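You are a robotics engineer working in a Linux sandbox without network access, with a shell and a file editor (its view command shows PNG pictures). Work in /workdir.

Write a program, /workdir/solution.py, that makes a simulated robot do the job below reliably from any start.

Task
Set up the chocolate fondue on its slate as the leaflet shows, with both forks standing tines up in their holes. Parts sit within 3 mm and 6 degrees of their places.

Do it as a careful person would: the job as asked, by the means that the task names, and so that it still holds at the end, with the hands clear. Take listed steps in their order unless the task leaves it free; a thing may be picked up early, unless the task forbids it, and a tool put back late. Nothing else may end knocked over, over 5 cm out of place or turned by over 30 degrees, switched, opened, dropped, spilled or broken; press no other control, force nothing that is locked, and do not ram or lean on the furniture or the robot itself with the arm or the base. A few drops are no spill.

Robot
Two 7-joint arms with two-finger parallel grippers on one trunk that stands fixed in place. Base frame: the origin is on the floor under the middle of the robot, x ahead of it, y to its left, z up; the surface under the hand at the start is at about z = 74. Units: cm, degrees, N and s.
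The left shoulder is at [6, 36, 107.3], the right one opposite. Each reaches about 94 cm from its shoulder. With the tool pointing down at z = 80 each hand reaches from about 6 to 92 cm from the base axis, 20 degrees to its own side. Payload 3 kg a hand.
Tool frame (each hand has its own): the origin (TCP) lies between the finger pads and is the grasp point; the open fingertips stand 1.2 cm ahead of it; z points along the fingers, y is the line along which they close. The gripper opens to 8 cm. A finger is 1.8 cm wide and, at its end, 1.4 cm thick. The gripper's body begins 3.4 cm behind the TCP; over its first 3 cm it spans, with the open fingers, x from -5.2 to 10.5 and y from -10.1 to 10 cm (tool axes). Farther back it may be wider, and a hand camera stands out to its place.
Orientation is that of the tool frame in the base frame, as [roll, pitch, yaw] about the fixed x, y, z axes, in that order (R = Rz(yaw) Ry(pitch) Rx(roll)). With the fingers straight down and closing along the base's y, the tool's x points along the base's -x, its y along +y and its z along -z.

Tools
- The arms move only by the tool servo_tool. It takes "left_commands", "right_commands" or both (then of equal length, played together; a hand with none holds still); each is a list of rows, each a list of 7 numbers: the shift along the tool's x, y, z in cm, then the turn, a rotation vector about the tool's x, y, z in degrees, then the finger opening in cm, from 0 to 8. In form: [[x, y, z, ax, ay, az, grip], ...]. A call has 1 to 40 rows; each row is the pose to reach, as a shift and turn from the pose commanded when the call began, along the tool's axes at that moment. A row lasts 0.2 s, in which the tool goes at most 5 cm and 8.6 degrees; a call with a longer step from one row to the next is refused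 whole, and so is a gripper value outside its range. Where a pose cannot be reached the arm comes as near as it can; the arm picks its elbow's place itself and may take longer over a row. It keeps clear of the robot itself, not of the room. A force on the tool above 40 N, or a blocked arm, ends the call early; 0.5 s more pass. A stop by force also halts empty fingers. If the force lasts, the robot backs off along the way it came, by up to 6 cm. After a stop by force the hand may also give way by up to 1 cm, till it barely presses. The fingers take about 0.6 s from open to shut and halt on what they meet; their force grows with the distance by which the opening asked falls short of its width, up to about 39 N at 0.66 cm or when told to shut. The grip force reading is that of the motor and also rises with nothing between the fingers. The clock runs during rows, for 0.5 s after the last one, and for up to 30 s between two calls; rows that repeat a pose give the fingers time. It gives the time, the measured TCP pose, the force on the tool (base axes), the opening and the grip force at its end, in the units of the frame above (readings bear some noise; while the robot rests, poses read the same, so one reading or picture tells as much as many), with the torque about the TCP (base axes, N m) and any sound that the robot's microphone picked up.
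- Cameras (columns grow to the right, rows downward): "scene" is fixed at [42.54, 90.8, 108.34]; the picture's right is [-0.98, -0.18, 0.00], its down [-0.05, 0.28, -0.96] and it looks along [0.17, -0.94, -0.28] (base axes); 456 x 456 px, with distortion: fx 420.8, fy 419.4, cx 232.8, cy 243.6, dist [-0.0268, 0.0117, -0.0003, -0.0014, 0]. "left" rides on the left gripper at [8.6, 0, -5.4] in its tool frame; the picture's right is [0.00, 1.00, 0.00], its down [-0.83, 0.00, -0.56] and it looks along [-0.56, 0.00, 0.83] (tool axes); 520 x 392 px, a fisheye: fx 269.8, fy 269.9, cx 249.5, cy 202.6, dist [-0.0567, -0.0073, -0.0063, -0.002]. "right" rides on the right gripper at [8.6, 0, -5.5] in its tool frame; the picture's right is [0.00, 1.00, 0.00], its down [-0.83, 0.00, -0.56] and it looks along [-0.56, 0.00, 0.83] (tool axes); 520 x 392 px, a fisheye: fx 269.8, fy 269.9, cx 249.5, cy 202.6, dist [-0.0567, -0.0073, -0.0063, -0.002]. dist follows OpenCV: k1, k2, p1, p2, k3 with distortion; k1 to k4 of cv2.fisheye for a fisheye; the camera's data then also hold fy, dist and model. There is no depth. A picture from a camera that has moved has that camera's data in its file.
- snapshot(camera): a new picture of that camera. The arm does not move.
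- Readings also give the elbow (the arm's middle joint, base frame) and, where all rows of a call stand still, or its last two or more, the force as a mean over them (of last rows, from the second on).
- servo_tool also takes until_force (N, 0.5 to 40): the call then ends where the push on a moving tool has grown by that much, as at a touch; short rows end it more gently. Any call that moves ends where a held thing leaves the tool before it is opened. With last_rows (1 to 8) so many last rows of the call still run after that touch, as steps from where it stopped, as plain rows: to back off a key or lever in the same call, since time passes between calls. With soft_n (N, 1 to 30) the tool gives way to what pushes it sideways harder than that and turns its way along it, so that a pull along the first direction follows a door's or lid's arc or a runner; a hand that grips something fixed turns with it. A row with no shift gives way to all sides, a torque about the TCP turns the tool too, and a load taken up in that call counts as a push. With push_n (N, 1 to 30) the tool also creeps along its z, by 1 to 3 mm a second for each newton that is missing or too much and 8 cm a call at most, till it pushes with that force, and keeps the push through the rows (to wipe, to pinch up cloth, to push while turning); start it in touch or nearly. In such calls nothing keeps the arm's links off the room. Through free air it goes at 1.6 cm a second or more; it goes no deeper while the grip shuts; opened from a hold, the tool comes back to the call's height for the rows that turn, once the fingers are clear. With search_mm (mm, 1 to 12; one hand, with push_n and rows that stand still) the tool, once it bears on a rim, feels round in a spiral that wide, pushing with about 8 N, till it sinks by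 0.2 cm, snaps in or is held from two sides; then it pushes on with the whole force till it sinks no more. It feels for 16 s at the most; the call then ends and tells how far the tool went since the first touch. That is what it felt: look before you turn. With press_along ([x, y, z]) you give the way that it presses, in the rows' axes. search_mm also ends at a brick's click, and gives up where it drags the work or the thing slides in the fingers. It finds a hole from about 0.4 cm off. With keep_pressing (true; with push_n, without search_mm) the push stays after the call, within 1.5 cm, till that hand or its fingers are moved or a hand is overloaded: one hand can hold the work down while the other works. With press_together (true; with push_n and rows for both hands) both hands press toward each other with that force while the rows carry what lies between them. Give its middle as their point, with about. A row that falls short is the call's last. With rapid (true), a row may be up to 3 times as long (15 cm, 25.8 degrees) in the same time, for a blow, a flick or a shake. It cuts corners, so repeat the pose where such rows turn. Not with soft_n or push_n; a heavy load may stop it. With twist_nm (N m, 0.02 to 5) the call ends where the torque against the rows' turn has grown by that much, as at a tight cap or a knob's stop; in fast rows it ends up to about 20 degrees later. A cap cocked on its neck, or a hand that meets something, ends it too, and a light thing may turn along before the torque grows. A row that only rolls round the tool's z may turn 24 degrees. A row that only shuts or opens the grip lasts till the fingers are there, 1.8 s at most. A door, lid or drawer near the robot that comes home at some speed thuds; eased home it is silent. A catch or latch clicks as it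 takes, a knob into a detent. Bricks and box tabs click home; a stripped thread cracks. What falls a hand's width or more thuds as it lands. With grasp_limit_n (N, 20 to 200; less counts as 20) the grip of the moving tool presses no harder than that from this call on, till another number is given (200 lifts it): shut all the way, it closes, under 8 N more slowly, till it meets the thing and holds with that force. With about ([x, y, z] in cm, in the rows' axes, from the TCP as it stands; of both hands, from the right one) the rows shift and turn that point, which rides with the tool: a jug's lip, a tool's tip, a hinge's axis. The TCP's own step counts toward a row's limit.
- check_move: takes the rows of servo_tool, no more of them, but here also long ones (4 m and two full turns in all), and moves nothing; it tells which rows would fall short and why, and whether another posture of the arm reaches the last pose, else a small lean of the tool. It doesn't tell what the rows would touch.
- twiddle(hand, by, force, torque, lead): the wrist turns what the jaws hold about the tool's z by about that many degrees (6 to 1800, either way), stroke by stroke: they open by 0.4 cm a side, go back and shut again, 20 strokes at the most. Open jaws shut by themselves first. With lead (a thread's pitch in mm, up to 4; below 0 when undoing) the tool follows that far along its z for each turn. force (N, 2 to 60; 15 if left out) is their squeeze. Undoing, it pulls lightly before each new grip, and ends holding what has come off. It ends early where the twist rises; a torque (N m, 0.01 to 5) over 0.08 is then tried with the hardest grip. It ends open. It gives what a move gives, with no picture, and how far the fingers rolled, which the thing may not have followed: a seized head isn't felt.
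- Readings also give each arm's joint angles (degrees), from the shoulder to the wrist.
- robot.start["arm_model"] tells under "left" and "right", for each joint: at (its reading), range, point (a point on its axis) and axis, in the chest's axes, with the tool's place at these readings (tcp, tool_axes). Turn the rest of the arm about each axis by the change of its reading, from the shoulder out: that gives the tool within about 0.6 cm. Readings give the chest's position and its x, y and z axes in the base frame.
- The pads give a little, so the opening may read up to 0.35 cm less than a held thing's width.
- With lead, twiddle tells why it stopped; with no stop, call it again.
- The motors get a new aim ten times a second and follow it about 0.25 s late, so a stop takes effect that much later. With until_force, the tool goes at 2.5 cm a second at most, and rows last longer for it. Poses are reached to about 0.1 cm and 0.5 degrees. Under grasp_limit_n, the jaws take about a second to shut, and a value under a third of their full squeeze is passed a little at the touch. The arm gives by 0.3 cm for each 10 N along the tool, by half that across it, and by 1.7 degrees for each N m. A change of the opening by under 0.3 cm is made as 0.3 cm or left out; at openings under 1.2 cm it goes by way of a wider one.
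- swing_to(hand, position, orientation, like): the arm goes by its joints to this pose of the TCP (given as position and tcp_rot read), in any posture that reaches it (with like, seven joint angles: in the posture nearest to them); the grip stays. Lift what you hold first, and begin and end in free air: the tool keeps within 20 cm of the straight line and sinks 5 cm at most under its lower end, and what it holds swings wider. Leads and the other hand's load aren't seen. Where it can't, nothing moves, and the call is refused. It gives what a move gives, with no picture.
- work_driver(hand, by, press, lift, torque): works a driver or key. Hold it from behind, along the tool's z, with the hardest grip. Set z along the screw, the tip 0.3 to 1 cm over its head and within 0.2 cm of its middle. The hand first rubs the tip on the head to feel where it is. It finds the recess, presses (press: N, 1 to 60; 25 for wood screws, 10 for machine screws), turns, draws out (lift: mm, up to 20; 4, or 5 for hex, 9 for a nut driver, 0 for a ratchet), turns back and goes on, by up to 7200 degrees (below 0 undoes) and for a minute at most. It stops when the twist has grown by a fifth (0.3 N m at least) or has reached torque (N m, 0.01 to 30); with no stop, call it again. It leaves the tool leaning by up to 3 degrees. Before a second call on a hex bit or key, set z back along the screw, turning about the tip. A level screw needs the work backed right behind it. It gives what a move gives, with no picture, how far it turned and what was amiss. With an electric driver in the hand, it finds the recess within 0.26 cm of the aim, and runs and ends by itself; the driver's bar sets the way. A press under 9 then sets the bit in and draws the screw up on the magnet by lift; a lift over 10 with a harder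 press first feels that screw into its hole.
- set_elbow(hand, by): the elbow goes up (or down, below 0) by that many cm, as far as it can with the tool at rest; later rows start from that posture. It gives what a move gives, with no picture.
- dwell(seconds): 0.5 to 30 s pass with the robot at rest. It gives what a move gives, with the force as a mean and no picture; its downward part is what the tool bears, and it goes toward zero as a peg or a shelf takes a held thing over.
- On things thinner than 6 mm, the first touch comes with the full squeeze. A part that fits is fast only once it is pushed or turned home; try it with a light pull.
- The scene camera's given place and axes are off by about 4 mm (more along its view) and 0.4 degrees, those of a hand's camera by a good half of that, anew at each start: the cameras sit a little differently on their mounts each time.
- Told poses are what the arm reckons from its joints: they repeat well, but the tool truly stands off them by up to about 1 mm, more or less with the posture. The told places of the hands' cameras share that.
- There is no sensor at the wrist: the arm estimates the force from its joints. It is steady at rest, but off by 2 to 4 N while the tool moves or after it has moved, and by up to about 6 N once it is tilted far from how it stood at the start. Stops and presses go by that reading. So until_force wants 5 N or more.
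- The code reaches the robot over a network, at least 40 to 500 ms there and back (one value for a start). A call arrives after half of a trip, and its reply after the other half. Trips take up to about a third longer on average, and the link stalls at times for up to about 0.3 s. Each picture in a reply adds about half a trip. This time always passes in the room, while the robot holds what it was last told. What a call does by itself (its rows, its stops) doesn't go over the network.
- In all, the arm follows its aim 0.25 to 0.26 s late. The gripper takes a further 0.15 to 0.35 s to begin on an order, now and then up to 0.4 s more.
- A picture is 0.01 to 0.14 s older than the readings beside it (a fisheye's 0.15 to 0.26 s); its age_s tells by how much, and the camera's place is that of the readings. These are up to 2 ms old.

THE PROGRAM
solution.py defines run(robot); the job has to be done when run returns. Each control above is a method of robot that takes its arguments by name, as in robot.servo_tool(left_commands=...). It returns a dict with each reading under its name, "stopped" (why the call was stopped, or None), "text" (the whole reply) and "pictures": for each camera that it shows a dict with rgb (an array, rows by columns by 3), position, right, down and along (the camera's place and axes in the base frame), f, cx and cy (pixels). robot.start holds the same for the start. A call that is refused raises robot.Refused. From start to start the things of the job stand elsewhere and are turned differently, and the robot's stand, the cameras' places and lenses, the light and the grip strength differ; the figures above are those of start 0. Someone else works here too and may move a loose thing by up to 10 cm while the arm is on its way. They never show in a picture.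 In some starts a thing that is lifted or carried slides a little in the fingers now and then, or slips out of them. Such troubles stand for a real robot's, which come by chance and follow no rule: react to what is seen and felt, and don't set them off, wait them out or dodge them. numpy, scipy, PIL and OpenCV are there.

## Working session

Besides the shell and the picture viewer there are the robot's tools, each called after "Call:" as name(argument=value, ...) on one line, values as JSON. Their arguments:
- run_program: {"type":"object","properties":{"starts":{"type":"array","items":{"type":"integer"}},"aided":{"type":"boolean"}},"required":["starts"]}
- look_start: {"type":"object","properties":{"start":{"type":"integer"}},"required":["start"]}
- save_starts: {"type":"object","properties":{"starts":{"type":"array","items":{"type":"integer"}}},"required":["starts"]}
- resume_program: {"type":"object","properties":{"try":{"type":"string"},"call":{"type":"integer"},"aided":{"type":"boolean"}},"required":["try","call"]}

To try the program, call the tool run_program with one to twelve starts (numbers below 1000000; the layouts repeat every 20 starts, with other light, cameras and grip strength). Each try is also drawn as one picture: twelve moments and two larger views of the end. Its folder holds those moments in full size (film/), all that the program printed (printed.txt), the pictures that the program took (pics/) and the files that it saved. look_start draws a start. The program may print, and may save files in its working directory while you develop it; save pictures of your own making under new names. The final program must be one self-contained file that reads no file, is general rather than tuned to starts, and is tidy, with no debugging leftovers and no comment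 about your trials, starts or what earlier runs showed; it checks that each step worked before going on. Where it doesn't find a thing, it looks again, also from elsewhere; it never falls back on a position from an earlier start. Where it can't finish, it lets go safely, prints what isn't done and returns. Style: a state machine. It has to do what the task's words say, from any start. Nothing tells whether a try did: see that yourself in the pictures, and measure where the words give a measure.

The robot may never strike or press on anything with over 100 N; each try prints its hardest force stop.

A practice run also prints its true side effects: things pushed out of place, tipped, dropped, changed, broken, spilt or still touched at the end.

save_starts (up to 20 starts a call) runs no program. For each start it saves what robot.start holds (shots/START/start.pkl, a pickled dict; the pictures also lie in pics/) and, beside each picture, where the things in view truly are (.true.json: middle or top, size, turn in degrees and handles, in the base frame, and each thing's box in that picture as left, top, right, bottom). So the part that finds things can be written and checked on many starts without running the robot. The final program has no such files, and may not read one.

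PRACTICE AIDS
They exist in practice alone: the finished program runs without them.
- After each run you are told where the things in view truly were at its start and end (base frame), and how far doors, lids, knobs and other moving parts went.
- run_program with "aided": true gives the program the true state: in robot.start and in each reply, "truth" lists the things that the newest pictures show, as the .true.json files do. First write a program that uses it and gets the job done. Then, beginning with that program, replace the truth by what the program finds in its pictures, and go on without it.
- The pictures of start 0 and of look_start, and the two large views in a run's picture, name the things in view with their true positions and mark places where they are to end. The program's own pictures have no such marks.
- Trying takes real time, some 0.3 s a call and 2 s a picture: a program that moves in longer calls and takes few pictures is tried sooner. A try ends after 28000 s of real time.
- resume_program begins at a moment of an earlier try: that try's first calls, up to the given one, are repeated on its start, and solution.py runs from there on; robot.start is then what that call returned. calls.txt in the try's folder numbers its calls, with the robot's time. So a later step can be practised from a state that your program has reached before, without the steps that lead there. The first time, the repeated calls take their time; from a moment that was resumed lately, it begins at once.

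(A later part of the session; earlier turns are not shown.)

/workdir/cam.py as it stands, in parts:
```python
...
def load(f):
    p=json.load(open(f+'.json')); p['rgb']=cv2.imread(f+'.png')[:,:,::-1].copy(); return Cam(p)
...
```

```bash
cd /workdir && cat src/e_find.py src/dev_truth.py src/dev_mech.py; cat dv.py
```

```text
# ---------------------------------------------------------------------------------------------- finding

CELL = 0.25
MAP_X, MAP_Y = np.meshgrid(np.arange(30, 104, CELL), np.arange(-62, 54, CELL), indexing="ij")


def ramp(values, low, high):
    return np.clip((values - low) / (high - low), 0, 1)


class TableMap:
    """A picture laid out on the table as seen from above, its colours taken relative to the table's."""

    def __init__(self, view):
        self.view = view
        self.layers = {}
        self.table = np.zeros(3)
        *colours, shown = self.layer(0.0)
        work_area = shown & (np.abs(MAP_X - 63) < 17) & (np.abs(MAP_Y) < 28)
        self.table = np.array([np.median(c[work_area]) for c in colours])
        self.layers = {}

    def layer(self, height):
        """Warmth (red against blue), redness (red against green), light, and which cells the picture shows."""
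        if height not in self.layers:
            points = np.dstack([MAP_X, MAP_Y, np.full(MAP_X.shape, TABLE + height)])
            red, green, blue = np.moveaxis(np.log(self.view.sample(self.view.project(points)) + 4), 2, 0)
            colours = np.array([red - blue, red - green, (red + green + blue) / 3]) - self.table[:, None, None]
            self.layers[height] = (*colours, self.view.shows(points.reshape(-1, 3)).reshape(MAP_X.shape))
        return self.layers[height]

    def evidence(self, kind, height):
        """How much each cell's colour is that of the kind of thing, from 0 to 1."""
        warmth, redness, light, shown = self.layer(height)
        grey = ramp(-warmth, 0.12, 0.28)
        if kind == "slate":
            value = grey * ramp(-light, -0.7, -0.5)
        elif kind == "holder":
            value = ramp(warmth, 0.12, 0.27) * ramp(-redness, -0.5, -0.35)
        elif kind == "ring":
            value = np.maximum(grey * ramp(-light, -0.6, -0.3), ramp(-light, 0.7, 1.1) * ramp(-warmth, -0.1, 0.05))
        elif kind == "pot":
            value = ramp(redness, 0.25, 0.5)
        elif kind == "candle":
            value = ramp(-warmth, 0.02, 0.18) * ramp(light - cv2.blur(light, (33, 33)), 0.15, 0.5)
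        elif kind == "leg":
            value = ramp(cv2.blur(light, (21, 21)) - light, 0.15, 0.6)
        else:
            value = ramp(warmth - cv2.blur(warmth, (15, 15)), 0.08, 0.3)
        return (value * shown).astype(np.float32)

    def seeds(self, kind, height, shape, yaws, count):
        """Likely places and turns of a thing that covers the shape (a function of x and y) at the height."""
        evidence = self.evidence(kind, height)
        x, y = np.meshgrid(*[np.arange(-14.5, 14.6, CELL)] * 2, indexing="ij")
        scores = []
        for yaw in yaws:
            c, s = np.cos(np.radians(yaw)), np.sin(np.radians(yaw))
            inside = shape(c * x + s * y, c * y - s * x).astype(np.uint8)
            border = cv2.dilate(inside, cv2.getStructuringElement(cv2.MORPH_ELLIPSE, (11, 11))) - inside
            kernel = (inside / inside.sum() - 0.7 * border / border.sum()).astype(np.float32)
            scores.append(cv2.filter2D(evidence, -1, kernel, borderType=cv2.BORDER_CONSTANT))
        best, best_yaw = np.max(scores, axis=0), np.argmax(scores, axis=0)
        for _ in range(count):
            cell = np.unravel_index(best.argmax(), best.shape)
            if best[cell] < 0.2:
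                return
            yield upright((MAP_X[cell], MAP_Y[cell]), TABLE, yaws[best_yaw[cell]]), best[cell]
            best[np.hypot(MAP_X - MAP_X[cell], MAP_Y - MAP_Y[cell]) < 4] = 0


def block(half):
    return lambda x, y: (np.abs(x) < half[0]) & (np.abs(y) < half[1])


def band(inner, outer):
    return lambda x, y: (np.hypot(x, y) >= inner) & (np.hypot(x, y) < outer)


def pot_shape(x, y):
    return band(POT_RADIUS - 0.5, POT_RADIUS + 0.1)(x, y) | block((0.9, 2.5))(x, y + 7.6)


# For each kind: height and shape of its top, the turns to match its colours at, further turns to fit its outline at.
PATTERNS = {
    "slate": (SLATE_HEIGHT, block(SLATE_HALF), range(0, 180, 6), (0, 180)),
    "holder": (HOLDER_HEIGHT, block(HOLDER_HALF), range(0, 180, 6), (0, 180)),
    "ring": (RING_HEIGHT, band(RING_INNER, RING_OUTER), (0,), range(0, 120, 12)),
    "pot": (POT_HEIGHT - 0.4, pot_shape, range(0, 360, 8), (0,)),
    "candle": (CANDLE_HEIGHT, band(0, CANDLE_RADIUS), (0,), (0,)),
}


def find(table_map, pieces, others):
    """The best fit, and its merit, of a thing (the first of the pieces) that stands on the table."""
    kind = pieces[0][0]
    height, shape, yaws, turns = PATTERNS[kind]
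    best, best_merit = None, 0.0
    for seed, colour in table_map.seeds(kind, height, shape, yaws, 3):
        if colour + 1 < best_merit:
            break
        for angle in turns:
            search = (0.6, 0) if kind in ("ring", "candle") else (1.2, 6)
            found = fit([table_map.view], pieces, seed @ upright((0, 0), 0, angle), others=others, search=search)
            if found.holds(0.4, 25) and colour + found.support > best_merit:
                best, best_merit = found, colour + found.support
    return best, best_merit


def clutter(table_map, things):
    """Obstacles for whatever else stands behind and to the right of the kit, as balls.

    Wooden things are taken as tall. Pale ones, such as the leaflets, are taken to lean back from their foot.
    """
    warmth, _, light, shown = table_map.layer(0.0)
    warmth = cv2.blur(warmth, (3, 3))
    points = np.c_[MAP_X.ravel(), MAP_Y.ravel(), np.full(MAP_X.size, TABLE)]
    known = hidden(points, table_map.view.eye, things, 1.0).reshape(MAP_X.shape)
    slate = next(pose for kind, pose in things if kind == "slate")
    free = shown & ~known & (MAP_X > 55)

    def patches(mask):
        mask = cv2.morphologyEx((mask & free).astype(np.uint8), cv2.MORPH_OPEN, np.ones((5, 5), np.uint8))
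        filled = np.zeros_like(mask)
        for contour in cv2.findContours(mask, cv2.RETR_EXTERNAL, cv2.CHAIN_APPROX_SIMPLE)[0]:
            if cv2.contourArea(contour) * CELL ** 2 > 25:
                cv2.drawContours(filled, [contour], -1, 1, -1)
        return filled

    pale = patches((warmth < -0.12) & (light > -0.5) & (MAP_X > slate[0, 3]))
    behind = np.maximum.accumulate(pale, axis=0)
    heights = np.minimum(2.05 * CELL * np.cumsum(behind, axis=0) + 0.5 * behind, 27)
    heights = np.maximum(heights, 15.5 * patches((warmth > 0.2) & (MAP_Y < slate[1, 3] - 15)))
    x, y, heights = (a[::6, ::6].ravel() for a in (MAP_X, MAP_Y, heights))
    return np.c_[x, y, TABLE + heights - 0.5, np.full(len(x), 0.5)][heights > 0]


def true_world(things):
    w={'leg':[],'fork':[]}
    for t in things:
        k=t['name'].split()[-1]
        if t['name'].split()[0] not in('fondue','warmer','fork'): continue
        P=upright(t['centre'],t['foot_top_z'][0],t['yaw'])
        if k=='pot': P=P@frame((0,2.6,0))
        if k in('leg','fork'): w[k].append(P)
        else: w[k]=P
    return w
import pickle
def run(robot):
    np.set_printoptions(precision=2,suppress=True)
    arms={h:Arm(robot,h) for h in SIDE}; log=[]
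    def park(h): return tool_pose((40,38*SIDE[h],108))
    def snap(a,tag,**kw):
        r=robot.snapshot(camera=a.hand); log.append(dict(tag=tag,hand=a.hand,pic=r['pictures'][a.hand],truth=r['truth'],pose=a.pose,width=a.width,**kw)); return r['truth']
    def say(a,tag,st=None):
        print(f"  {tag} t{a.reply['t']} err",a.pose[:3,3]-a.aim[:3,3],'F',a.force,'w',a.width,st or '',a.reply.get('sound',''))
    def things(t): return t['things'] if isinstance(t,dict) else t
    try:
        seen={}
        for h,p in (('left',(50,20,110)),('right',(50,-16,110))):
            a=arms[h]; a.move(at_height(a.aim,110),tool_pose(p))
        for h in SIDE:
            for t in things(snap(arms[h],'survey')): seen[(t['name'],tuple(t['centre']))]=t
        for t in things(robot.start['truth']): seen[(t['name'],tuple(t['centre']))]=t
        w=true_world(seen.values()); S,H=w['slate'],w['holder']
        parts={'slate':('slate',S),'holder':('holder',H),'candle':('candle',w['candle']),'ring':('ring',w['ring']),'pot':('pot',w['pot'])}
        for k in range(3): parts[f'leg{k}']=('leg',H@upright(LEG_SLOTS[k],1.7))
        for k in range(2): parts[f'fork{k}']=('fork',H@upright(FORK_SLOTS[k],1.2))
        seats={'candle':S@upright(WARMER,1.6),**{f'leg{k}':S@upright(LEG_HOLES[k],1.1) for k in range(3)},'ring':S@upright(WARMER,8),'pot':S@upright(WARMER,9),**{f'fork{k}':S@upright(FORK_HOLES[k],.6) for k in range(2)}}
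        for h in SIDE: arms[h].move(park(h))
        for h in SIDE:
            a=arms[h]; c=S[:3,3]*(1,1,0)+(-3,3*SIDE[h],94)
            for y in (-70,0,70):
                a.move(tool_pose(c,y-25*SIDE[h])); snap(a,'cal')
            a.move(at_height(a.aim,100),park(h))
        cur=None
        for n,seat in seats.items():
            kind,src=parts.pop(n); obs=np.vstack([body(*v) for v in parts.values()])
            pl=best_plan(kind,src,seat,obs,{h:0 if h==cur else .7 for h in SIDE},SPINS[kind])
            a=arms[pl.hand]
            if cur and cur!=pl.hand: arms[cur].move(at_height(arms[cur].aim,100),park(cur))
            cur=pl.hand
            print(n,pl.hand,tool_angles(src@pl.grasp),tool_angles(pl.seat@pl.grasp))
            a.opening=JAWS[kind]; pick=src@pl.grasp; hov=shifted(pick,UP*5)
            a.move(*route(cur,a.aim,hov,JAWS[kind],np.vstack([obs,body(kind,src)]))); say(a,'hover')
            tr=things(snap(a,'hover',kind=kind))
            if kind in('candle','ring','pot'):
                s2=true_world(tr).get(kind)
                if s2 is not None and apart(s2,src)>.3: print('MOVED',src[:2,3],s2[:2,3]); src=s2; pick=src@pl.grasp; a.move(shifted(pick,UP*5))
            st=a.move(pick,step=2,until_force=8); say(a,'at',st); snap(a,'at',kind=kind)
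            st=a.grip(0,grasp_limit_n=20 if kind=='candle' else 200); say(a,'shut',st)
            up={'candle':3,'leg':2.5,'ring':3,'pot':3,'fork':3}[kind]
            st=a.move(shifted(pick,UP*up),step=1); say(a,'lift',st); snap(a,'lift',kind=kind,grasp=pl.grasp)
            place=pl.seat@pl.grasp; depth={'candle':.4,'leg':.9,'ring':.9,'pot':.3,'fork':1.4}[kind]
            hov=shifted(place,UP*(depth+1.0))
            load=body(kind,inverse(pl.grasp))
            st=a.move(*route(cur,a.aim,hov,a.width,obs,load),step=3,angle_step=6); say(a,'over',st)
            a.settle(hov); print('   settled',a.pose[:3,3]-hov[:3,3]); tr=things(snap(a,'over',kind=kind,grasp=pl.grasp))
            print('   truth',[(t['centre'],t['yaw'],t['tilt'],t['foot_top_z']) for t in tr if t['name'].endswith(kind) and np.linalg.norm(np.array(t['centre'][:2])-seat[:2,3])<3.2],seat[:3,3])
            st=a.move(shifted(a.aim,-UP*(depth+1.0+.8)),step=.25,until_force=6); say(a,'down',st); print('   off',a.pose[:3,3]-place[:3,3])
            if a.pose[2,3]-place[2,3]>.3 and kind in('leg','ring'):
                a.play([a.aim]*3,push_n=10,search_mm=4,press_along=[float(v) for v in -a.aim[2,:3]]); print('   search',a.pose[:3,3]-place[:3,3],[l for l in a.reply['text'].split('\n') if not l.startswith(('left','right','chest','truth'))][:3])
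            a.grip(JAWS[kind]); say(a,'open')
            a.move(shifted(a.aim,UP*5),step=2); tr=things(snap(a,'after',kind=kind))
            print('   truth',[(t['centre'],t['yaw'],t['tilt'],t['foot_top_z']) for t in tr if t['name'].endswith(kind) and np.linalg.norm(np.array(t['centre'][:2])-seat[:2,3])<3.2])
            parts[n]=(kind,seat)
        arms[cur].move(at_height(arms[cur].aim,100),park(cur))
    finally:
        pickle.dump(log,open('log.pkl','wb'))
import json,pickle,time,os
for f in ['a_base','b_arm','c_plan','d_view','e_find','dev_truth']:
    if os.path.exists(f'src/{f}.py'): exec(open(f'src/{f}.py').read())
np.set_printoptions(precision=2,suppress=True,linewidth=200)
I=np.eye(4)
def V(e,mount=I): return View(e['pic'],e['pose'],e['width'],mount)
def TW(e): t=e['truth']; return true_world(t['things'] if isinstance(t,dict) else t)
def overlay(view,pieces,pose,others=(),size=360,label=''):
    rows=view.visible_edges(pieces,pose,others)
    if len(rows)==0: return np.zeros((size,size,3),np.uint8)
    px,n=view.normals(rows,pose); f,_,d=view.match(rows,pose,2.)
    c=(px.max(0)+px.min(0))/2; sc=size/(np.ptp(px,axis=0).max()+24)
    M=np.array([[-sc,0,size/2+sc*c[0]],[0,-sc,size/2+sc*c[1]]])
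    im=cv2.warpAffine((255*(view.rgb/255)**.6).astype(np.uint8),M,(size,size),flags=cv2.INTER_CUBIC)[:,:,::-1].copy()
    for p,q,dd in zip(px,f,d):
        a=tuple(((M@[*p,1])*16).astype(int).tolist()); ok=dd>.5 and np.linalg.norm(p-q)<.9
        cv2.circle(im,a,20,(0,255,0) if ok else (0,0,255),-1,cv2.LINE_AA,4)
    cv2.putText(im,label,(3,14),0,.45,(255,255,0),1); return im
def sheet(ims,cols,f='tmp/a.png'):
    ims=list(ims)
    while len(ims)%cols: ims.append(np.zeros_like(ims[0]))
    cv2.imwrite(f,np.vstack([np.hstack(ims[r:r+cols]) for r in range(0,len(ims),cols)]))
def pv(P): 
    return np.r_[P[:3,3],Rotation.from_matrix(P[:3,:3]).as_rotvec(degrees=True)]
```

```bash
cd /workdir && cat t8.py; echo ------; cat t9.py; echo -----; cat t5.py; echo ----; cat show.py; ls runs runs/005_start2 | head -40; cat runs/005_start2/printed.txt | head -60
```

```text
exec(open('dv.py').read())
L=pickle.load(open('runs/005_start2/log.pkl','rb'))
S=upright((65,.8),74,-79); M={}
for h in SIDE:
    vs=[V(e) for e in L if e['tag']=='cal' and e['hand']==h]; t=time.time()
    M[h],S2=calibrate(vs,S,[]); print(h,pv(M[h]),pv(S2),time.time()-t)
    for e in L:
        if e['tag']=='cal' and e['hand']==h:
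            f=fit([V(e,M[h])],[('slate',I)],S2); print('  ',pv(inverse(S2)@f.pose),f.support,f.seen)
L4=pickle.load(open('runs/004_start2/log.pkl','rb'))
vs=[View(r['pictures'][c],frame(l['left_position'],Rotation.from_euler('xyz',l['left_tcp_rot'],degrees=True).as_matrix()),8,I) for t,c,r,l in L4 if t=='cal']
for sub in (vs,vs[:3],vs[1:4]):
    m,S3=calibrate(sub,S,[]); print(pv(m),pv(S3))
ims=[]
for k,e in enumerate(L):
    if e['tag'] not in('hover','over'): continue
    w=TW(e); v=V(e,M[e['hand']]); kind=e['kind']
    if e['tag']=='hover':
        if kind in('leg','fork'):
            H=w['holder']; pieces=[('holder',I)]+[(q,upright(s,z)) for q,sl,z in(('leg',LEG_SLOTS,1.7),('fork',FORK_SLOTS,1.2)) for s in sl if any(apart(p,H@upright(s))<1 for p in w[q])]; T=H
        else: pieces=[(kind,I)]; T=w[kind]
        t=time.time(); f=fit([v],pieces,T@upright((.4,-.3),0,2),search=(1.2,6)); 
        print(k,'hover',kind,pv(inverse(T)@f.pose),round(f.support,2),f.seen,round(time.time()-t,2))
    else:
        G=e['pose']@inverse(e['grasp']); pieces=[(kind,I)]
        f=fit([v],pieces,G,(.2,.2,.2,1,1,0 if kind in('leg','fork','candle') else 3)); print(k,'held',kind,pv(inverse(G)@f.pose),round(f.support,2),f.seen)
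    ims.append(overlay(v,pieces,f.pose,label=f'{k}',size=300))
sheet(ims,6)
------
exec(open('dv.py').read())
HP=[('holder',I)]+[('leg',upright(s,1.7)) for s in LEG_SLOTS]+[('fork',upright(s,1.2)) for s in FORK_SLOTS]
ims=[]
for i in range(20):
    th={}
    for cam in ['scene','left','right']:
        for t in json.load(open(f'shots/{i}/pics/000_{cam}.true.json'))['things']: th[(t['name'],tuple(t['centre']))]=t
    w=true_world(th.values()); s=pickle.load(open(f'shots/{i}/start.pkl','rb')); out=[]; t=time.time()
    maps=[TableMap(View(s['pictures'][h],tool_pose(s[h+'_position']),8,I)) for h in SIDE]
    for k in ('slate','holder','pot','ring','candle'):
        o=k[:2]
        for m in maps:
            f,mer=find(m,HP if k=='holder' else [(k,I)],[])
            if f is None: o+=' --'; continue
            d=apart(f.pose,w[k]); a=wrap(yaw_of(f.pose)-yaw_of(w[k]),{'ring':120,'candle':1e-3}.get(k,360))
            o+=f" {mer:.1f}"+(f"[X{d:.0f},{a:.0f}]" if d>1.3 or abs(a)>5 else '')
        out.append(o)
    print(i,' | '.join(out),round(time.time()-t,1))
    if i in(2,8,15,19):
        things=[(k,w[k]) for k in('slate','holder','pot','ring','candle')]+[(k,p) for k in('leg','fork') for p in w[k]]
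        for m in maps:
            c=clutter(m,things); P=np.dstack([MAP_X,MAP_Y,np.full(MAP_X.shape,TABLE)]); im=m.view.sample(m.view.project(P)).astype(np.uint8)[:,:,::-1].copy()
            for b in c: cv2.circle(im,(int((b[1]+62)/CELL),int((b[0]-30)/CELL)),1,(255,int((b[2]-74)*9),0),-1)
            ims.append(im[::-1,::-1])
sheet(ims,4)
-----
import json,time,pickle
for f in ['a_base','b_arm','c_plan','dev_truth']: exec(open(f'src/{f}.py').read())
for tag,cam,r,last in pickle.load(open('runs/004_start2/log.pkl','rb'))[:4]+pickle.load(open('runs/003_start2/log.pkl','rb'))[3:]:
    T=frame(last[cam+'_position'],Rotation.from_euler('xyz',last[cam+'_tcp_rot'],degrees=True).as_matrix()); p=Posture.of(cam,T)
    print(cam,round(p.spare_reach,1),round(p.bend),round(p.roll),p.elbow.round(),last[cam+'_joint angles'][2:],last[cam+'_elbow'])
for i in range(20):
    th={}
    for cam in ['scene','left','right']:
        for t in json.load(open(f'shots/{i}/pics/000_{cam}.true.json'))['things']: th[(t['name'],tuple(t['centre']))]=t
    w=true_world(th.values()); S,H=w['slate'],w['holder']
    parts={'slate':('slate',S),'holder':('holder',H),'candle':('candle',w['candle']),'ring':('ring',w['ring']),'pot':('pot',w['pot'])}
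    for k in range(3): parts[f'leg{k}']=('leg',H@upright(LEG_SLOTS[k],1.7))
    for k in range(2): parts[f'fork{k}']=('fork',H@upright(FORK_SLOTS[k],1.2))
    seats={'candle':S@upright(WARMER,1.6),**{f'leg{k}':S@upright(LEG_HOLES[k],1.1) for k in range(3)},'ring':S@upright(WARMER,8),'pot':S@upright(WARMER,9),**{f'fork{k}':S@upright(FORK_HOLES[k],.6) for k in range(2)}}
    out=[];t=time.time()
    for n,seat in seats.items():
        kind,src=parts.pop(n); obs=np.vstack([body(*v) for v in parts.values()])
        pl=best_plan(kind,src,seat,obs,{'left':0,'right':0},SPINS[kind])
        if pl:
            out.append(f"{n[0]+n[-1]}:{pl.hand[0].upper()}{tool_angles(pl.grasp)[1]:.0f}/{pl.cost:.1f}")
        else: out.append(n+':NONE')
        parts[n]=(kind,seat)
    print(i,' '.join(out),round(time.time()-t,1))
----
import pickle,sys,cv2,numpy as np
L=pickle.load(open(sys.argv[1]+'/log.pkl','rb')); cols=int(sys.argv[2]); sc=float(sys.argv[3])
ims=[]
for k in sys.argv[4:]:
    e=L[int(k)]; im=(255*(e['pic']['rgb'][::-1,::-1,::-1]/255.)**.7).astype(np.uint8); im=cv2.resize(im,None,fx=sc,fy=sc,interpolation=cv2.INTER_CUBIC)
    cv2.putText(im,f"{k} {e['tag']} {e.get('kind','')}",(5,18),0,.6,(0,255,0),1); ims.append(im)
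while len(ims)%cols: ims.append(np.zeros_like(ims[0]))
cv2.imwrite('tmp/a.png',np.vstack([np.hstack(ims[r:r+cols]) for r in range(0,len(ims),cols)]))
runs:
002_start1
003_start2
004_start2
005_start2

runs/005_start2:
calls.txt
film
film.png
log.pkl
pics
printed.txt
solution.py
candle left [-61.   0.   0.] [-49.   0.   0.]
  hover t51.9 err [ 0.08  0.04 -0.01] F [ 1.  -0.3  1.3] w 6.4  
  at t55.6 err [0.08 0.02 0.04] F [-0.1 -0.6  0.2] w 6.4  
  shut t59.6 err [0.07 0.01 0.04] F [-0.15 -0.54  0.24] w 3.67  
  lift t61.7 err [0.02 0.05 0.01] F [ 1.8 -0.8 -0.7] w 3.67  
  over t66.3 err [-0.    0.03  0.  ] F [-0.1 -0.7 -0.2] w 3.67  
   settled [-0.    0.03  0.  ]
   truth [([64.3, 4.3, 77.9], 26.0, 0, [77.0, 78.8])] [64.33  4.24 75.6 ]
  down t69.9 err [0. 0. 0.] F [-0.1 -0.6 -0.4] w 3.67 stopped in row 11 (left hand): the force on the tool changed by as much as was asked; the commanded pose now lies on the row's line, as far along as the tool got 
   off [ 0.07 -0.02 -0.18]
  open t71.8 err [0. 0. 0.] F [-0.01  0.24 -0.01] w 6.38  
   truth [([64.4, 4.3, 76.3], 26.0, 0, [75.4, 77.2])]
leg0 left [-31.   0.   0.] [-49.   0.   0.]
  hover t78.1 err [-0.01  0.03 -0.03] F [ 1.1 -1.5 -0.5] w 3.58  
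  at t81.8 err [0.04 0.07 0.01] F [ 1.2 -2.4 -0.3] w 3.58  
  shut t84.3 err [0.04 0.08 0.02] F [ 1.09 -2.3  -0.2 ] w 1.38  
  lift t86.4 err [ 0.03  0.   -0.03] F [ 0.7 -2.  -1.1] w 1.38  
  over t91.6 err [-0.    0.07 -0.02] F [ 1.7  0.5 -0.3] w 1.38  
   settled [-0.04 -0.06 -0.07]
   truth [([68.7, 2.7, 80.8], -125.0, 0, [76.9, 84.7])] [68.68  2.74 75.1 ]
  down t101.7 err [0. 0. 0.] F [ 1.4 -1.8  0.5] w 1.38 stopped in row 12 (left hand): the force on the tool changed by as much as was asked; the commanded pose now lies on the row's line, as far along as the tool got 
   off [-0.01 -0.06  0.05]
  open t103.4 err [ 0.    0.   -0.01] F [ 1.4  -1.86  0.45] w 3.58  
   truth [([68.7, 2.7, 79.0], -126.0, 0, [75.1, 82.9])]
leg1 left [-61.   8.   0.] [-94.   8.   0.]
  hover t110.4 err [-0.    0.06  0.03] F [-0.1 -1.8  0.3] w 3.58  
  at t114.0 err [-0.04 -0.   -0.04] F [ 0.4 -1.6  0.7] w 3.58  
  shut t116.5 err [-0.04 -0.01 -0.02] F [ 0.36 -1.43  0.78] w 1.4  
  lift t118.6 err [-0.05  0.02  0.09] F [ 1.3 -1.5 -2.9] w 1.4  
  over t124.3 err [ 0.05  0.07 -0.05] F [ 0.6 -3.  -1.4] w 1.4  
   settled [ 0.04 -0.03 -0.03]
   truth [([63.5, 8.7, 80.9], -140.0, 0, [77.0, 84.8])] [63.45  8.75 75.1 ]
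  down t133.3 err [0. 0. 0.] F [ 0.1 -1.9 -1.6] w 1.4 stopped in row 8 (left hand): the force on the tool changed by as much as was asked; the commanded pose now lies on the row's line, as far along as the tool got 
   off [0.02 0.05 0.81]
   search [-0.66 -0.33 -0.1 ] ['t: 148.8', 'the left tool went since the first touch: [-0.73, -0.35, -0.09]']
  open t151.1 err [0.   0.01 0.  ] F [ 0.81 -2.01 -0.01] w 3.6  
   truth [([62.9, 8.7, 79.0], -134.0, 0, [75.1, 82.9])]
leg2 left [-16.  15.   0.] [-94.  15.   0.]
  hover t159.0 err [-0.05  0.01 -0.74] F [ 0.4 -1.1  1. ] w 3.6  
  at t162.7 err [-0.06  0.   -0.69] F [ 0.5 -1.5  0.5] w 3.6  
  shut t165.2 err [-0.06  0.   -0.69] F [ 0.54 -1.53  0.48] w 1.4  
  lift t167.3 err [-0.06  0.02 -0.74] F [-0.5 -3.1 -1. ] w 1.4  
  over t173.5 err [-0.19  0.   -0.61] F [-0.5 -2.4 -1.3] w 1.4  
   settled [-0.03 -0.06  0.01]
   truth [([60.8, 1.1, 81.6], 176.0, 1, [77.7, 85.5])] [60.86  1.22 75.1 ]
  down t183.2 err [0. 0. 0.] F [-0.3 -1.8 -0.5] w 1.4 stopped in row 11 (left hand): the force on the tool changed by as much as was asked; the commanded pose now lies on the row's line, as far along as the tool got 
   off [ 0.01 -0.04  0.2 ]
  open t185.1 err [0. 0. 0.] F [-0.32 -2.04 -0.39] w 3.6  
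   truth [([60.5, 1.1, 79.0], -179.0, 0, [75.1, 82.9])]
ring right [38.  0.  0.] [71.  0.  0.]
  hover t199.6 err [ 0.03 -0.    0.16] F [ 1.2  1.2 -0.5] w 4.99  
  at t203.2 err [ 0.1  -0.01  0.14] F [ 0.2 -0.7  0.4] w 4.99  
  shut t205.8 err [ 0.1  -0.01  0.14] F [ 0.23 -0.82  0.42] w 2.77  
  lift t207.9 err [0.08 0.03 0.12] F [-0.4  0.2 -1.7] w 2.77  
  over t213.2 err [0.06 0.02 0.06] F [-0.4 -0.1 -2. ] w 2.77  
   settled [ 0.01 -0.02 -0.01]
   truth [([64.3, 4.2, 84.2], -79.0, 0, [83.7, 84.8])] [64.33  4.24 82.  ]
  down t219.1 err [0. 0. 0.] F [-0.1  0.2 -0.4] w 2.77 stopped in row 7 (right hand): the force on the tool changed by as much as was asked; the commanded pose now lies on the row's line, as far along as the tool got 
   off [ 0.05 -0.02  1.04]
   search [ 0.1  -0.17  1.05] ['t: 236.6', 'the right tool went since the first touch: [-0.02, -0.16, 0.02]']
```

View /workdir/start0/pics/000_scene.png

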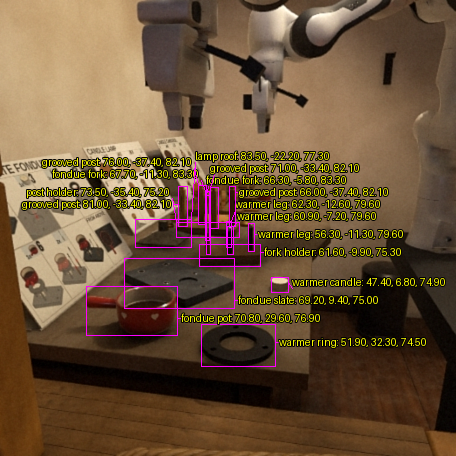

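View /workdir/start0/pics/000_right.png

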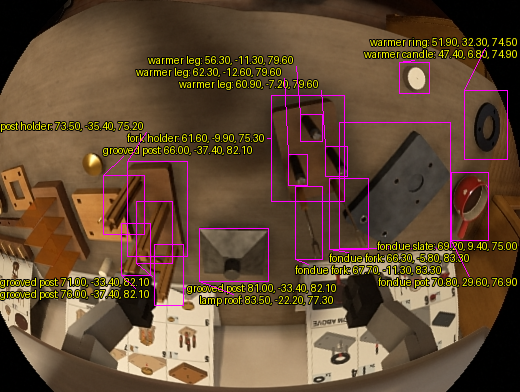

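```bash
cd /workdir && python t8.py; tail -32 runs/005_start2/printed.txt | cut -c1-200
```

```text
left [ 0.   -0.01  0.18  0.    0.02  0.  ] [ 64.97   0.71  74.     0.     0.   -79.12] 0.14171528816223145
   [0.01 0.01 0.   0.   0.   0.14] 0.8695586718699176 222
   [-0.02  0.02  0.    0.    0.    0.07] 0.9032226577936537 222
   [ 0.01  0.    0.    0.    0.   -0.  ] 0.9752386076525309 222
right [ 0.07 -0.03  0.64 -0.15 -0.14 -0.11] [ 65.12   0.77  74.     0.     0.   -79.23] 0.12418079376220703
   [-0.01  0.01  0.    0.    0.    0.03] 0.9404313896676748 222
   [ 0.   -0.01  0.    0.    0.    0.04] 0.9165373787854968 222
   [-0.01 -0.    0.    0.    0.   -0.  ] 0.9375100575449947 222
[-0.    0.01  0.22  0.07 -0.03  0.04] [ 64.97   0.72  74.     0.     0.   -79.18]
[ 0.01  0.02  0.21  0.08 -0.03  0.02] [ 64.98   0.72  74.     0.     0.   -79.14]
[-0.03  0.03  0.21  0.12  0.06 -0.01] [ 64.96   0.72  74.     0.     0.   -79.1 ]
8 hover candle [-0.03 -0.12  0.    0.    0.    1.9 ] 0.52 52 0.08
11 held candle [-0.03  0.07  0.27 -0.53 -0.29 -0.  ] 0.78 43
13 hover leg [ 0.08 -0.01  0.    0.    0.   -0.36] 0.84 233 0.17
16 held leg [ 0.02 -0.02  0.05  0.18 -0.05  0.  ] 0.74 63
18 hover leg [ 0.06  0.04  0.    0.    0.   -0.43] 0.87 221 0.23
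21 held leg [ 0.08  0.05  0.03  0.2  -0.28  0.  ] 0.89 63
23 hover leg [ 0.07  0.01  0.    0.    0.   -0.43] 0.81 193 0.22
26 held leg [ 0.   -0.05  0.06 -0.07  0.05 -0.  ] 0.32 59
28 hover ring [-0.06  0.12  0.    0.    0.    0.34] 0.89 159 0.17
31 held ring [ 0.05  0.07 -0.17 -0.    0.06  0.18] 0.82 123
33 hover pot [ 0.    0.06  0.    0.    0.   -0.82] 0.59 126 0.15
36 held pot [-0.16 -0.01 -0.15  0.32 -0.04  1.72] 0.47 105
38 hover fork [-0.02  0.14  0.    0.    0.   -0.39] 0.73 181 0.09
41 held fork [-0.12  0.03 -0.05  0.23 -0.05 -0.  ] 0.78 56
43 hover fork [ 0.01  0.18  0.    0.    0.   -0.5 ] 0.84 144 0.07
46 held fork [-0.03  0.04 -0.11  0.34  0.29  0.  ] 0.8 58
  lift t261.3 err [-0.11 -0.17  0.18] F [ 1.5 -1.1 -3.6] w 0.61  
  over t268.6 err [-0.21 -0.12  0.14] F [ 0.  -1.2 -2.9] w 0.61  
   settled [-0.07 -0.03  0.04]
   truth [([61.8, 3.8, 87.0], -77.0, 1, [84.0, 89.9])] [64.33  4.24 83.  ]
  down t276.9 err [0. 0. 0.] F [ 0.  -1.3 -1.6] w 0.61 stopped in row 4 (left hand): the force on the tool changed by as much as was asked; the commanded pose now lies on the row's line, as far along 
   off [-0.04 -0.01  1.1 ]
  open t278.8 err [0.   0.   0.01] F [ 0.07 -1.17  0.39] w 3.01  
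   truth [([61.8, 3.6, 86.4], -77.0, 6, [82.9, 89.9])]
fork0 right [74.  0.  0.] [101.   0.   0.]
  hover t290.4 err [ 0.12 -0.09 -0.35] F [ 0.7  0.3 -0.1] w 2.37  
  at t294.1 err [ 0.06 -0.12 -0.33] F [0.8 0.1 0.1] w 2.37  
  shut t296.6 err [ 0.07 -0.12 -0.3 ] F [0.71 0.21 0.07] w 0.2  
  lift t298.7 err [ 0.06 -0.1  -0.28] F [ 1.   0.5 -0.2] w 0.2  
  over t303.2 err [ 0.05 -0.11 -0.36] F [ 0.1 -0.2 -0.1] w 0.2  
   settled [ 0.   -0.   -0.07]
   truth [([69.9, -6.6, 85.3], -79.0, 0, [77.2, 93.4])] [70.02 -6.68 74.6 ]
  down t309.2 err [0. 0. 0.] F [ 0.9  1.4 -0.2] w 0.2 stopped in row 15 (right hand): the force on the tool changed by as much as was asked; the commanded pose now lies on the row's line, as far along
   off [ 0.03 -0.   -0.31]
  open t311.1 err [0. 0. 0.] F [ 1.    1.37 -0.16] w 2.4  
   truth [([69.9, -6.6, 82.7], -79.0, 0, [74.6, 90.8])]
fork1 right [74.  0.  0.] [101.   0.   0.]
  hover t316.9 err [-0.02  0.01 -0.08] F [ 1.4  1.6 -1.1] w 2.4  
  at t320.6 err [ 0.02 -0.02 -0.02] F [1.8 0.3 0.4] w 2.4  
  shut t323.0 err [ 0.02 -0.03 -0.02] F [1.86 0.23 0.4 ] w 0.2  
  lift t325.1 err [-0.04 -0.   -0.06] F [-0.5  0.9 -1. ] w 0.2  
  over t329.8 err [-0.05 -0.01 -0.04] F [-0.2  0.6  0.3] w 0.2  
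   settled [-0.01 -0.09 -0.01]
   truth [([63.1, -8.1, 85.1], -79.0, 0, [77.0, 93.2])] [63.15 -8.02 74.6 ]
  down t340.1 err [0. 0. 0.] F [ 0.2  0.5 -0.2] w 0.2 stopped in row 14 (right hand): the force on the tool changed by as much as was asked; the commanded pose now lies on the row's line, as far along
   off [-0.02  0.02 -0.03]
  open t342.0 err [ 0.01  0.   -0.01] F [ 0.13  0.61 -0.11] w 2.4  
   truth [([63.0, -8.1, 82.7], -79.0, 0, [74.6, 90.8])]
```

View /workdir/tmp/a.png

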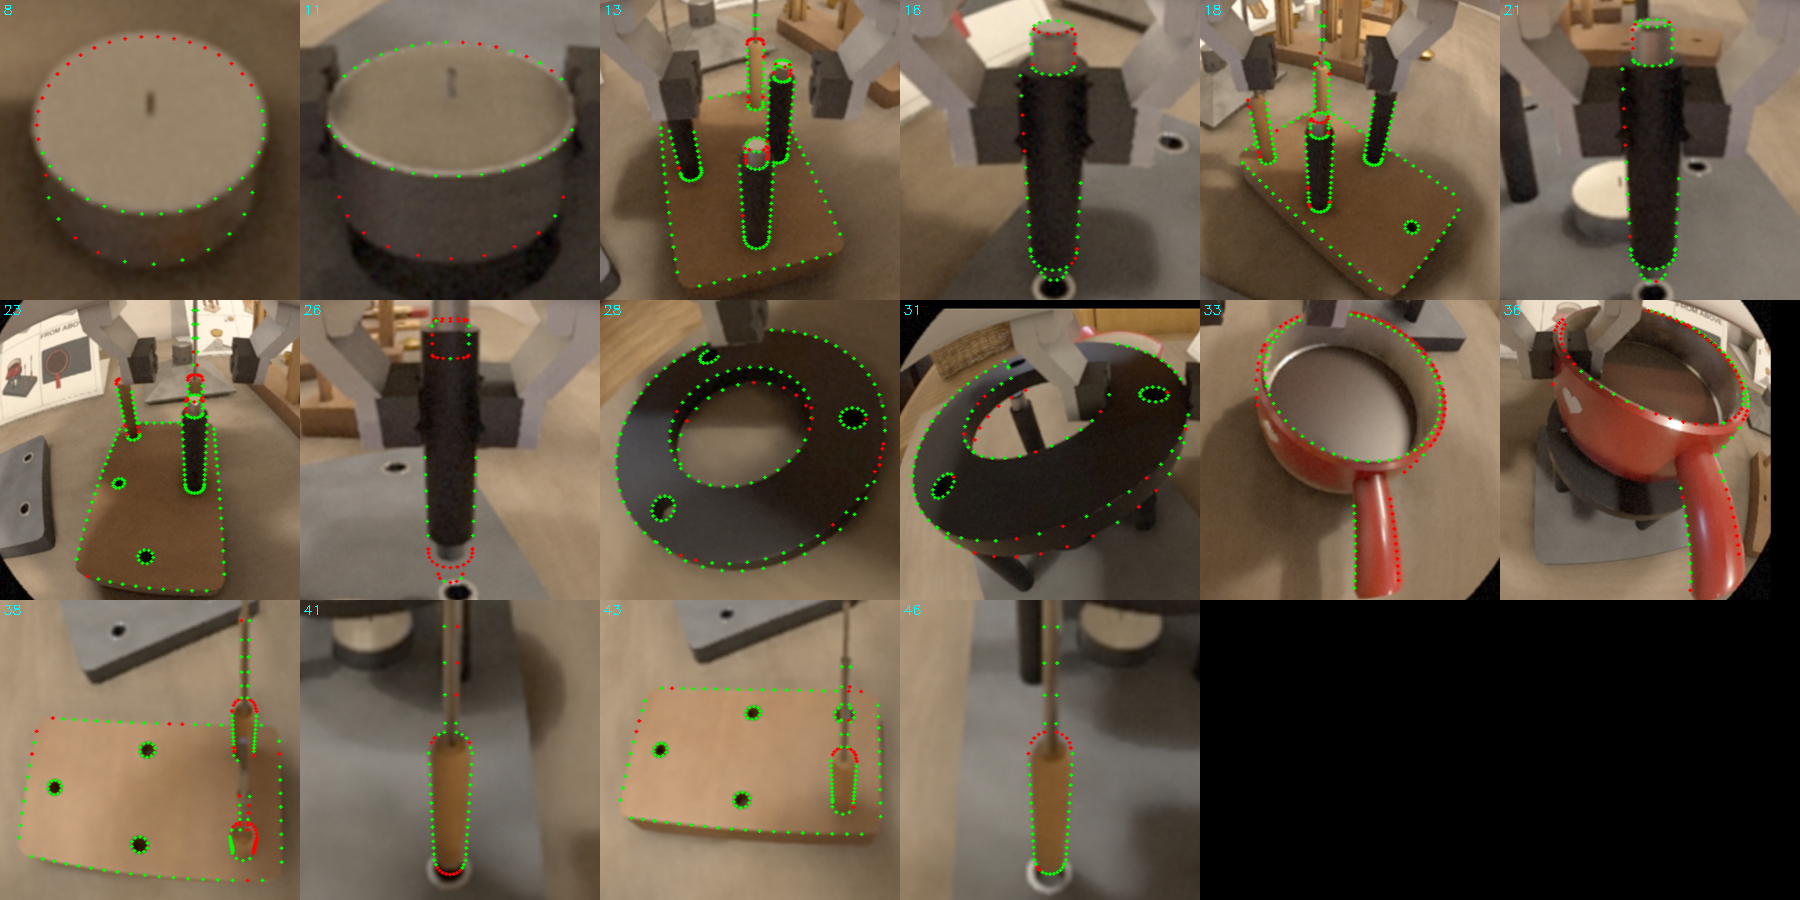

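```bash
cd /workdir && python - <<'E'
exec(open('dv.py').read())
L=pickle.load(open('runs/005_start2/log.pkl','rb'))
for k,e in enumerate(L): print(k,e['tag'],e['hand'],e.get('kind',''),end=' | ')
print()
for t in (L[0]['truth']['things'] if isinstance(L[0]['truth'],dict) else L[0]['truth']): print(t)
E
python show.py runs/005_start2 2 1.7 33 34 35 36
```

```text
0 survey left  | 1 survey right  | 2 cal left  | 3 cal left  | 4 cal left  | 5 cal right  | 6 cal right  | 7 cal right  | 8 hover left candle | 9 at left candle | 10 lift left candle | 11 over left candle | 12 after left candle | 13 hover left leg | 14 at left leg | 15 lift left leg | 16 over left leg | 17 after left leg | 18 hover left leg | 19 at left leg | 20 lift left leg | 21 over left leg | 22 after left leg | 23 hover left leg | 24 at left leg | 25 lift left leg | 26 over left leg | 27 after left leg | 28 hover right ring | 29 at right ring | 30 lift right ring | 31 over right ring | 32 after right ring | 33 hover left pot | 34 at left pot | 35 lift left pot | 36 over left pot | 37 after left pot | 38 hover right fork | 39 at right fork | 40 lift right fork | 41 over right fork | 42 after right fork | 43 hover right fork | 44 at right fork | 45 lift right fork | 46 over right fork | 47 after right fork | 
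{'name': 'fondue slate', 'centre': [65.0, 0.8, 75.0], 'size': [21.0, 14.0, 2.0], 'yaw': -79.0, 'tilt': 0, 'foot_top_z': [74.0, 76.0]}
{'name': 'warmer leg', 'centre': [63.7, -17.6, 79.6], 'size': [1.4, 1.4, 7.8], 'yaw': -106.0, 'tilt': 0, 'foot_top_z': [75.7, 83.5]}
{'name': 'warmer leg', 'centre': [62.2, -23.0, 79.6], 'size': [1.4, 1.4, 7.8], 'yaw': -106.0, 'tilt': 0, 'foot_top_z': [75.7, 83.5]}
{'name': 'warmer leg', 'centre': [57.7, -18.8, 79.6], 'size': [1.4, 1.4, 7.8], 'yaw': -106.0, 'tilt': 0, 'foot_top_z': [75.7, 83.5]}
{'name': 'fondue fork', 'centre': [69.0, -19.2, 83.3], 'size': [1.1, 1.1, 16.2], 'yaw': -106.0, 'tilt': 0, 'foot_top_z': [75.2, 91.4]}
{'name': 'fondue fork', 'centre': [67.4, -24.5, 83.3], 'size': [1.1, 1.1, 16.2], 'yaw': -106.0, 'tilt': 0, 'foot_top_z': [75.2, 91.4]}
{'name': 'warmer candle', 'centre': [50.7, -8.4, 74.9], 'size': [3.8, 3.8, 1.8], 'yaw': 14.0, 'tilt': 0, 'foot_top_z': [74.0, 75.8]}
{'name': 'warmer ring', 'centre': [50.7, 24.4, 74.5], 'size': [11.5, 11.7, 1.0], 'yaw': -112.0, 'tilt': 0, 'foot_top_z': [74.0, 75.0]}
{'name': 'fondue pot', 'centre': [70.3, 21.9, 76.9], 'size': [10.0, 15.2, 5.7], 'yaw': -175.0, 'tilt': 0, 'foot_top_z': [74.0, 79.7]}
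{'name': 'fork holder', 'centre': [62.9, -20.3, 75.3], 'size': [9.0, 15.0, 2.6], 'yaw': -106.0, 'tilt': 0, 'foot_top_z': [74.0, 76.6]}
{'name': 'grooved post', 'centre': [71.0, -38.4, 82.1], 'size': [1.8, 1.8, 13.7], 'yaw': 180.0, 'tilt': 0, 'foot_top_z': [75.3, 89.0]}
{'name': 'grooved post', 'centre': [66.0, -42.4, 82.1], 'size': [1.8, 1.8, 13.7], 'yaw': 90.0, 'tilt': 0, 'foot_top_z': [75.3, 89.0]}
```

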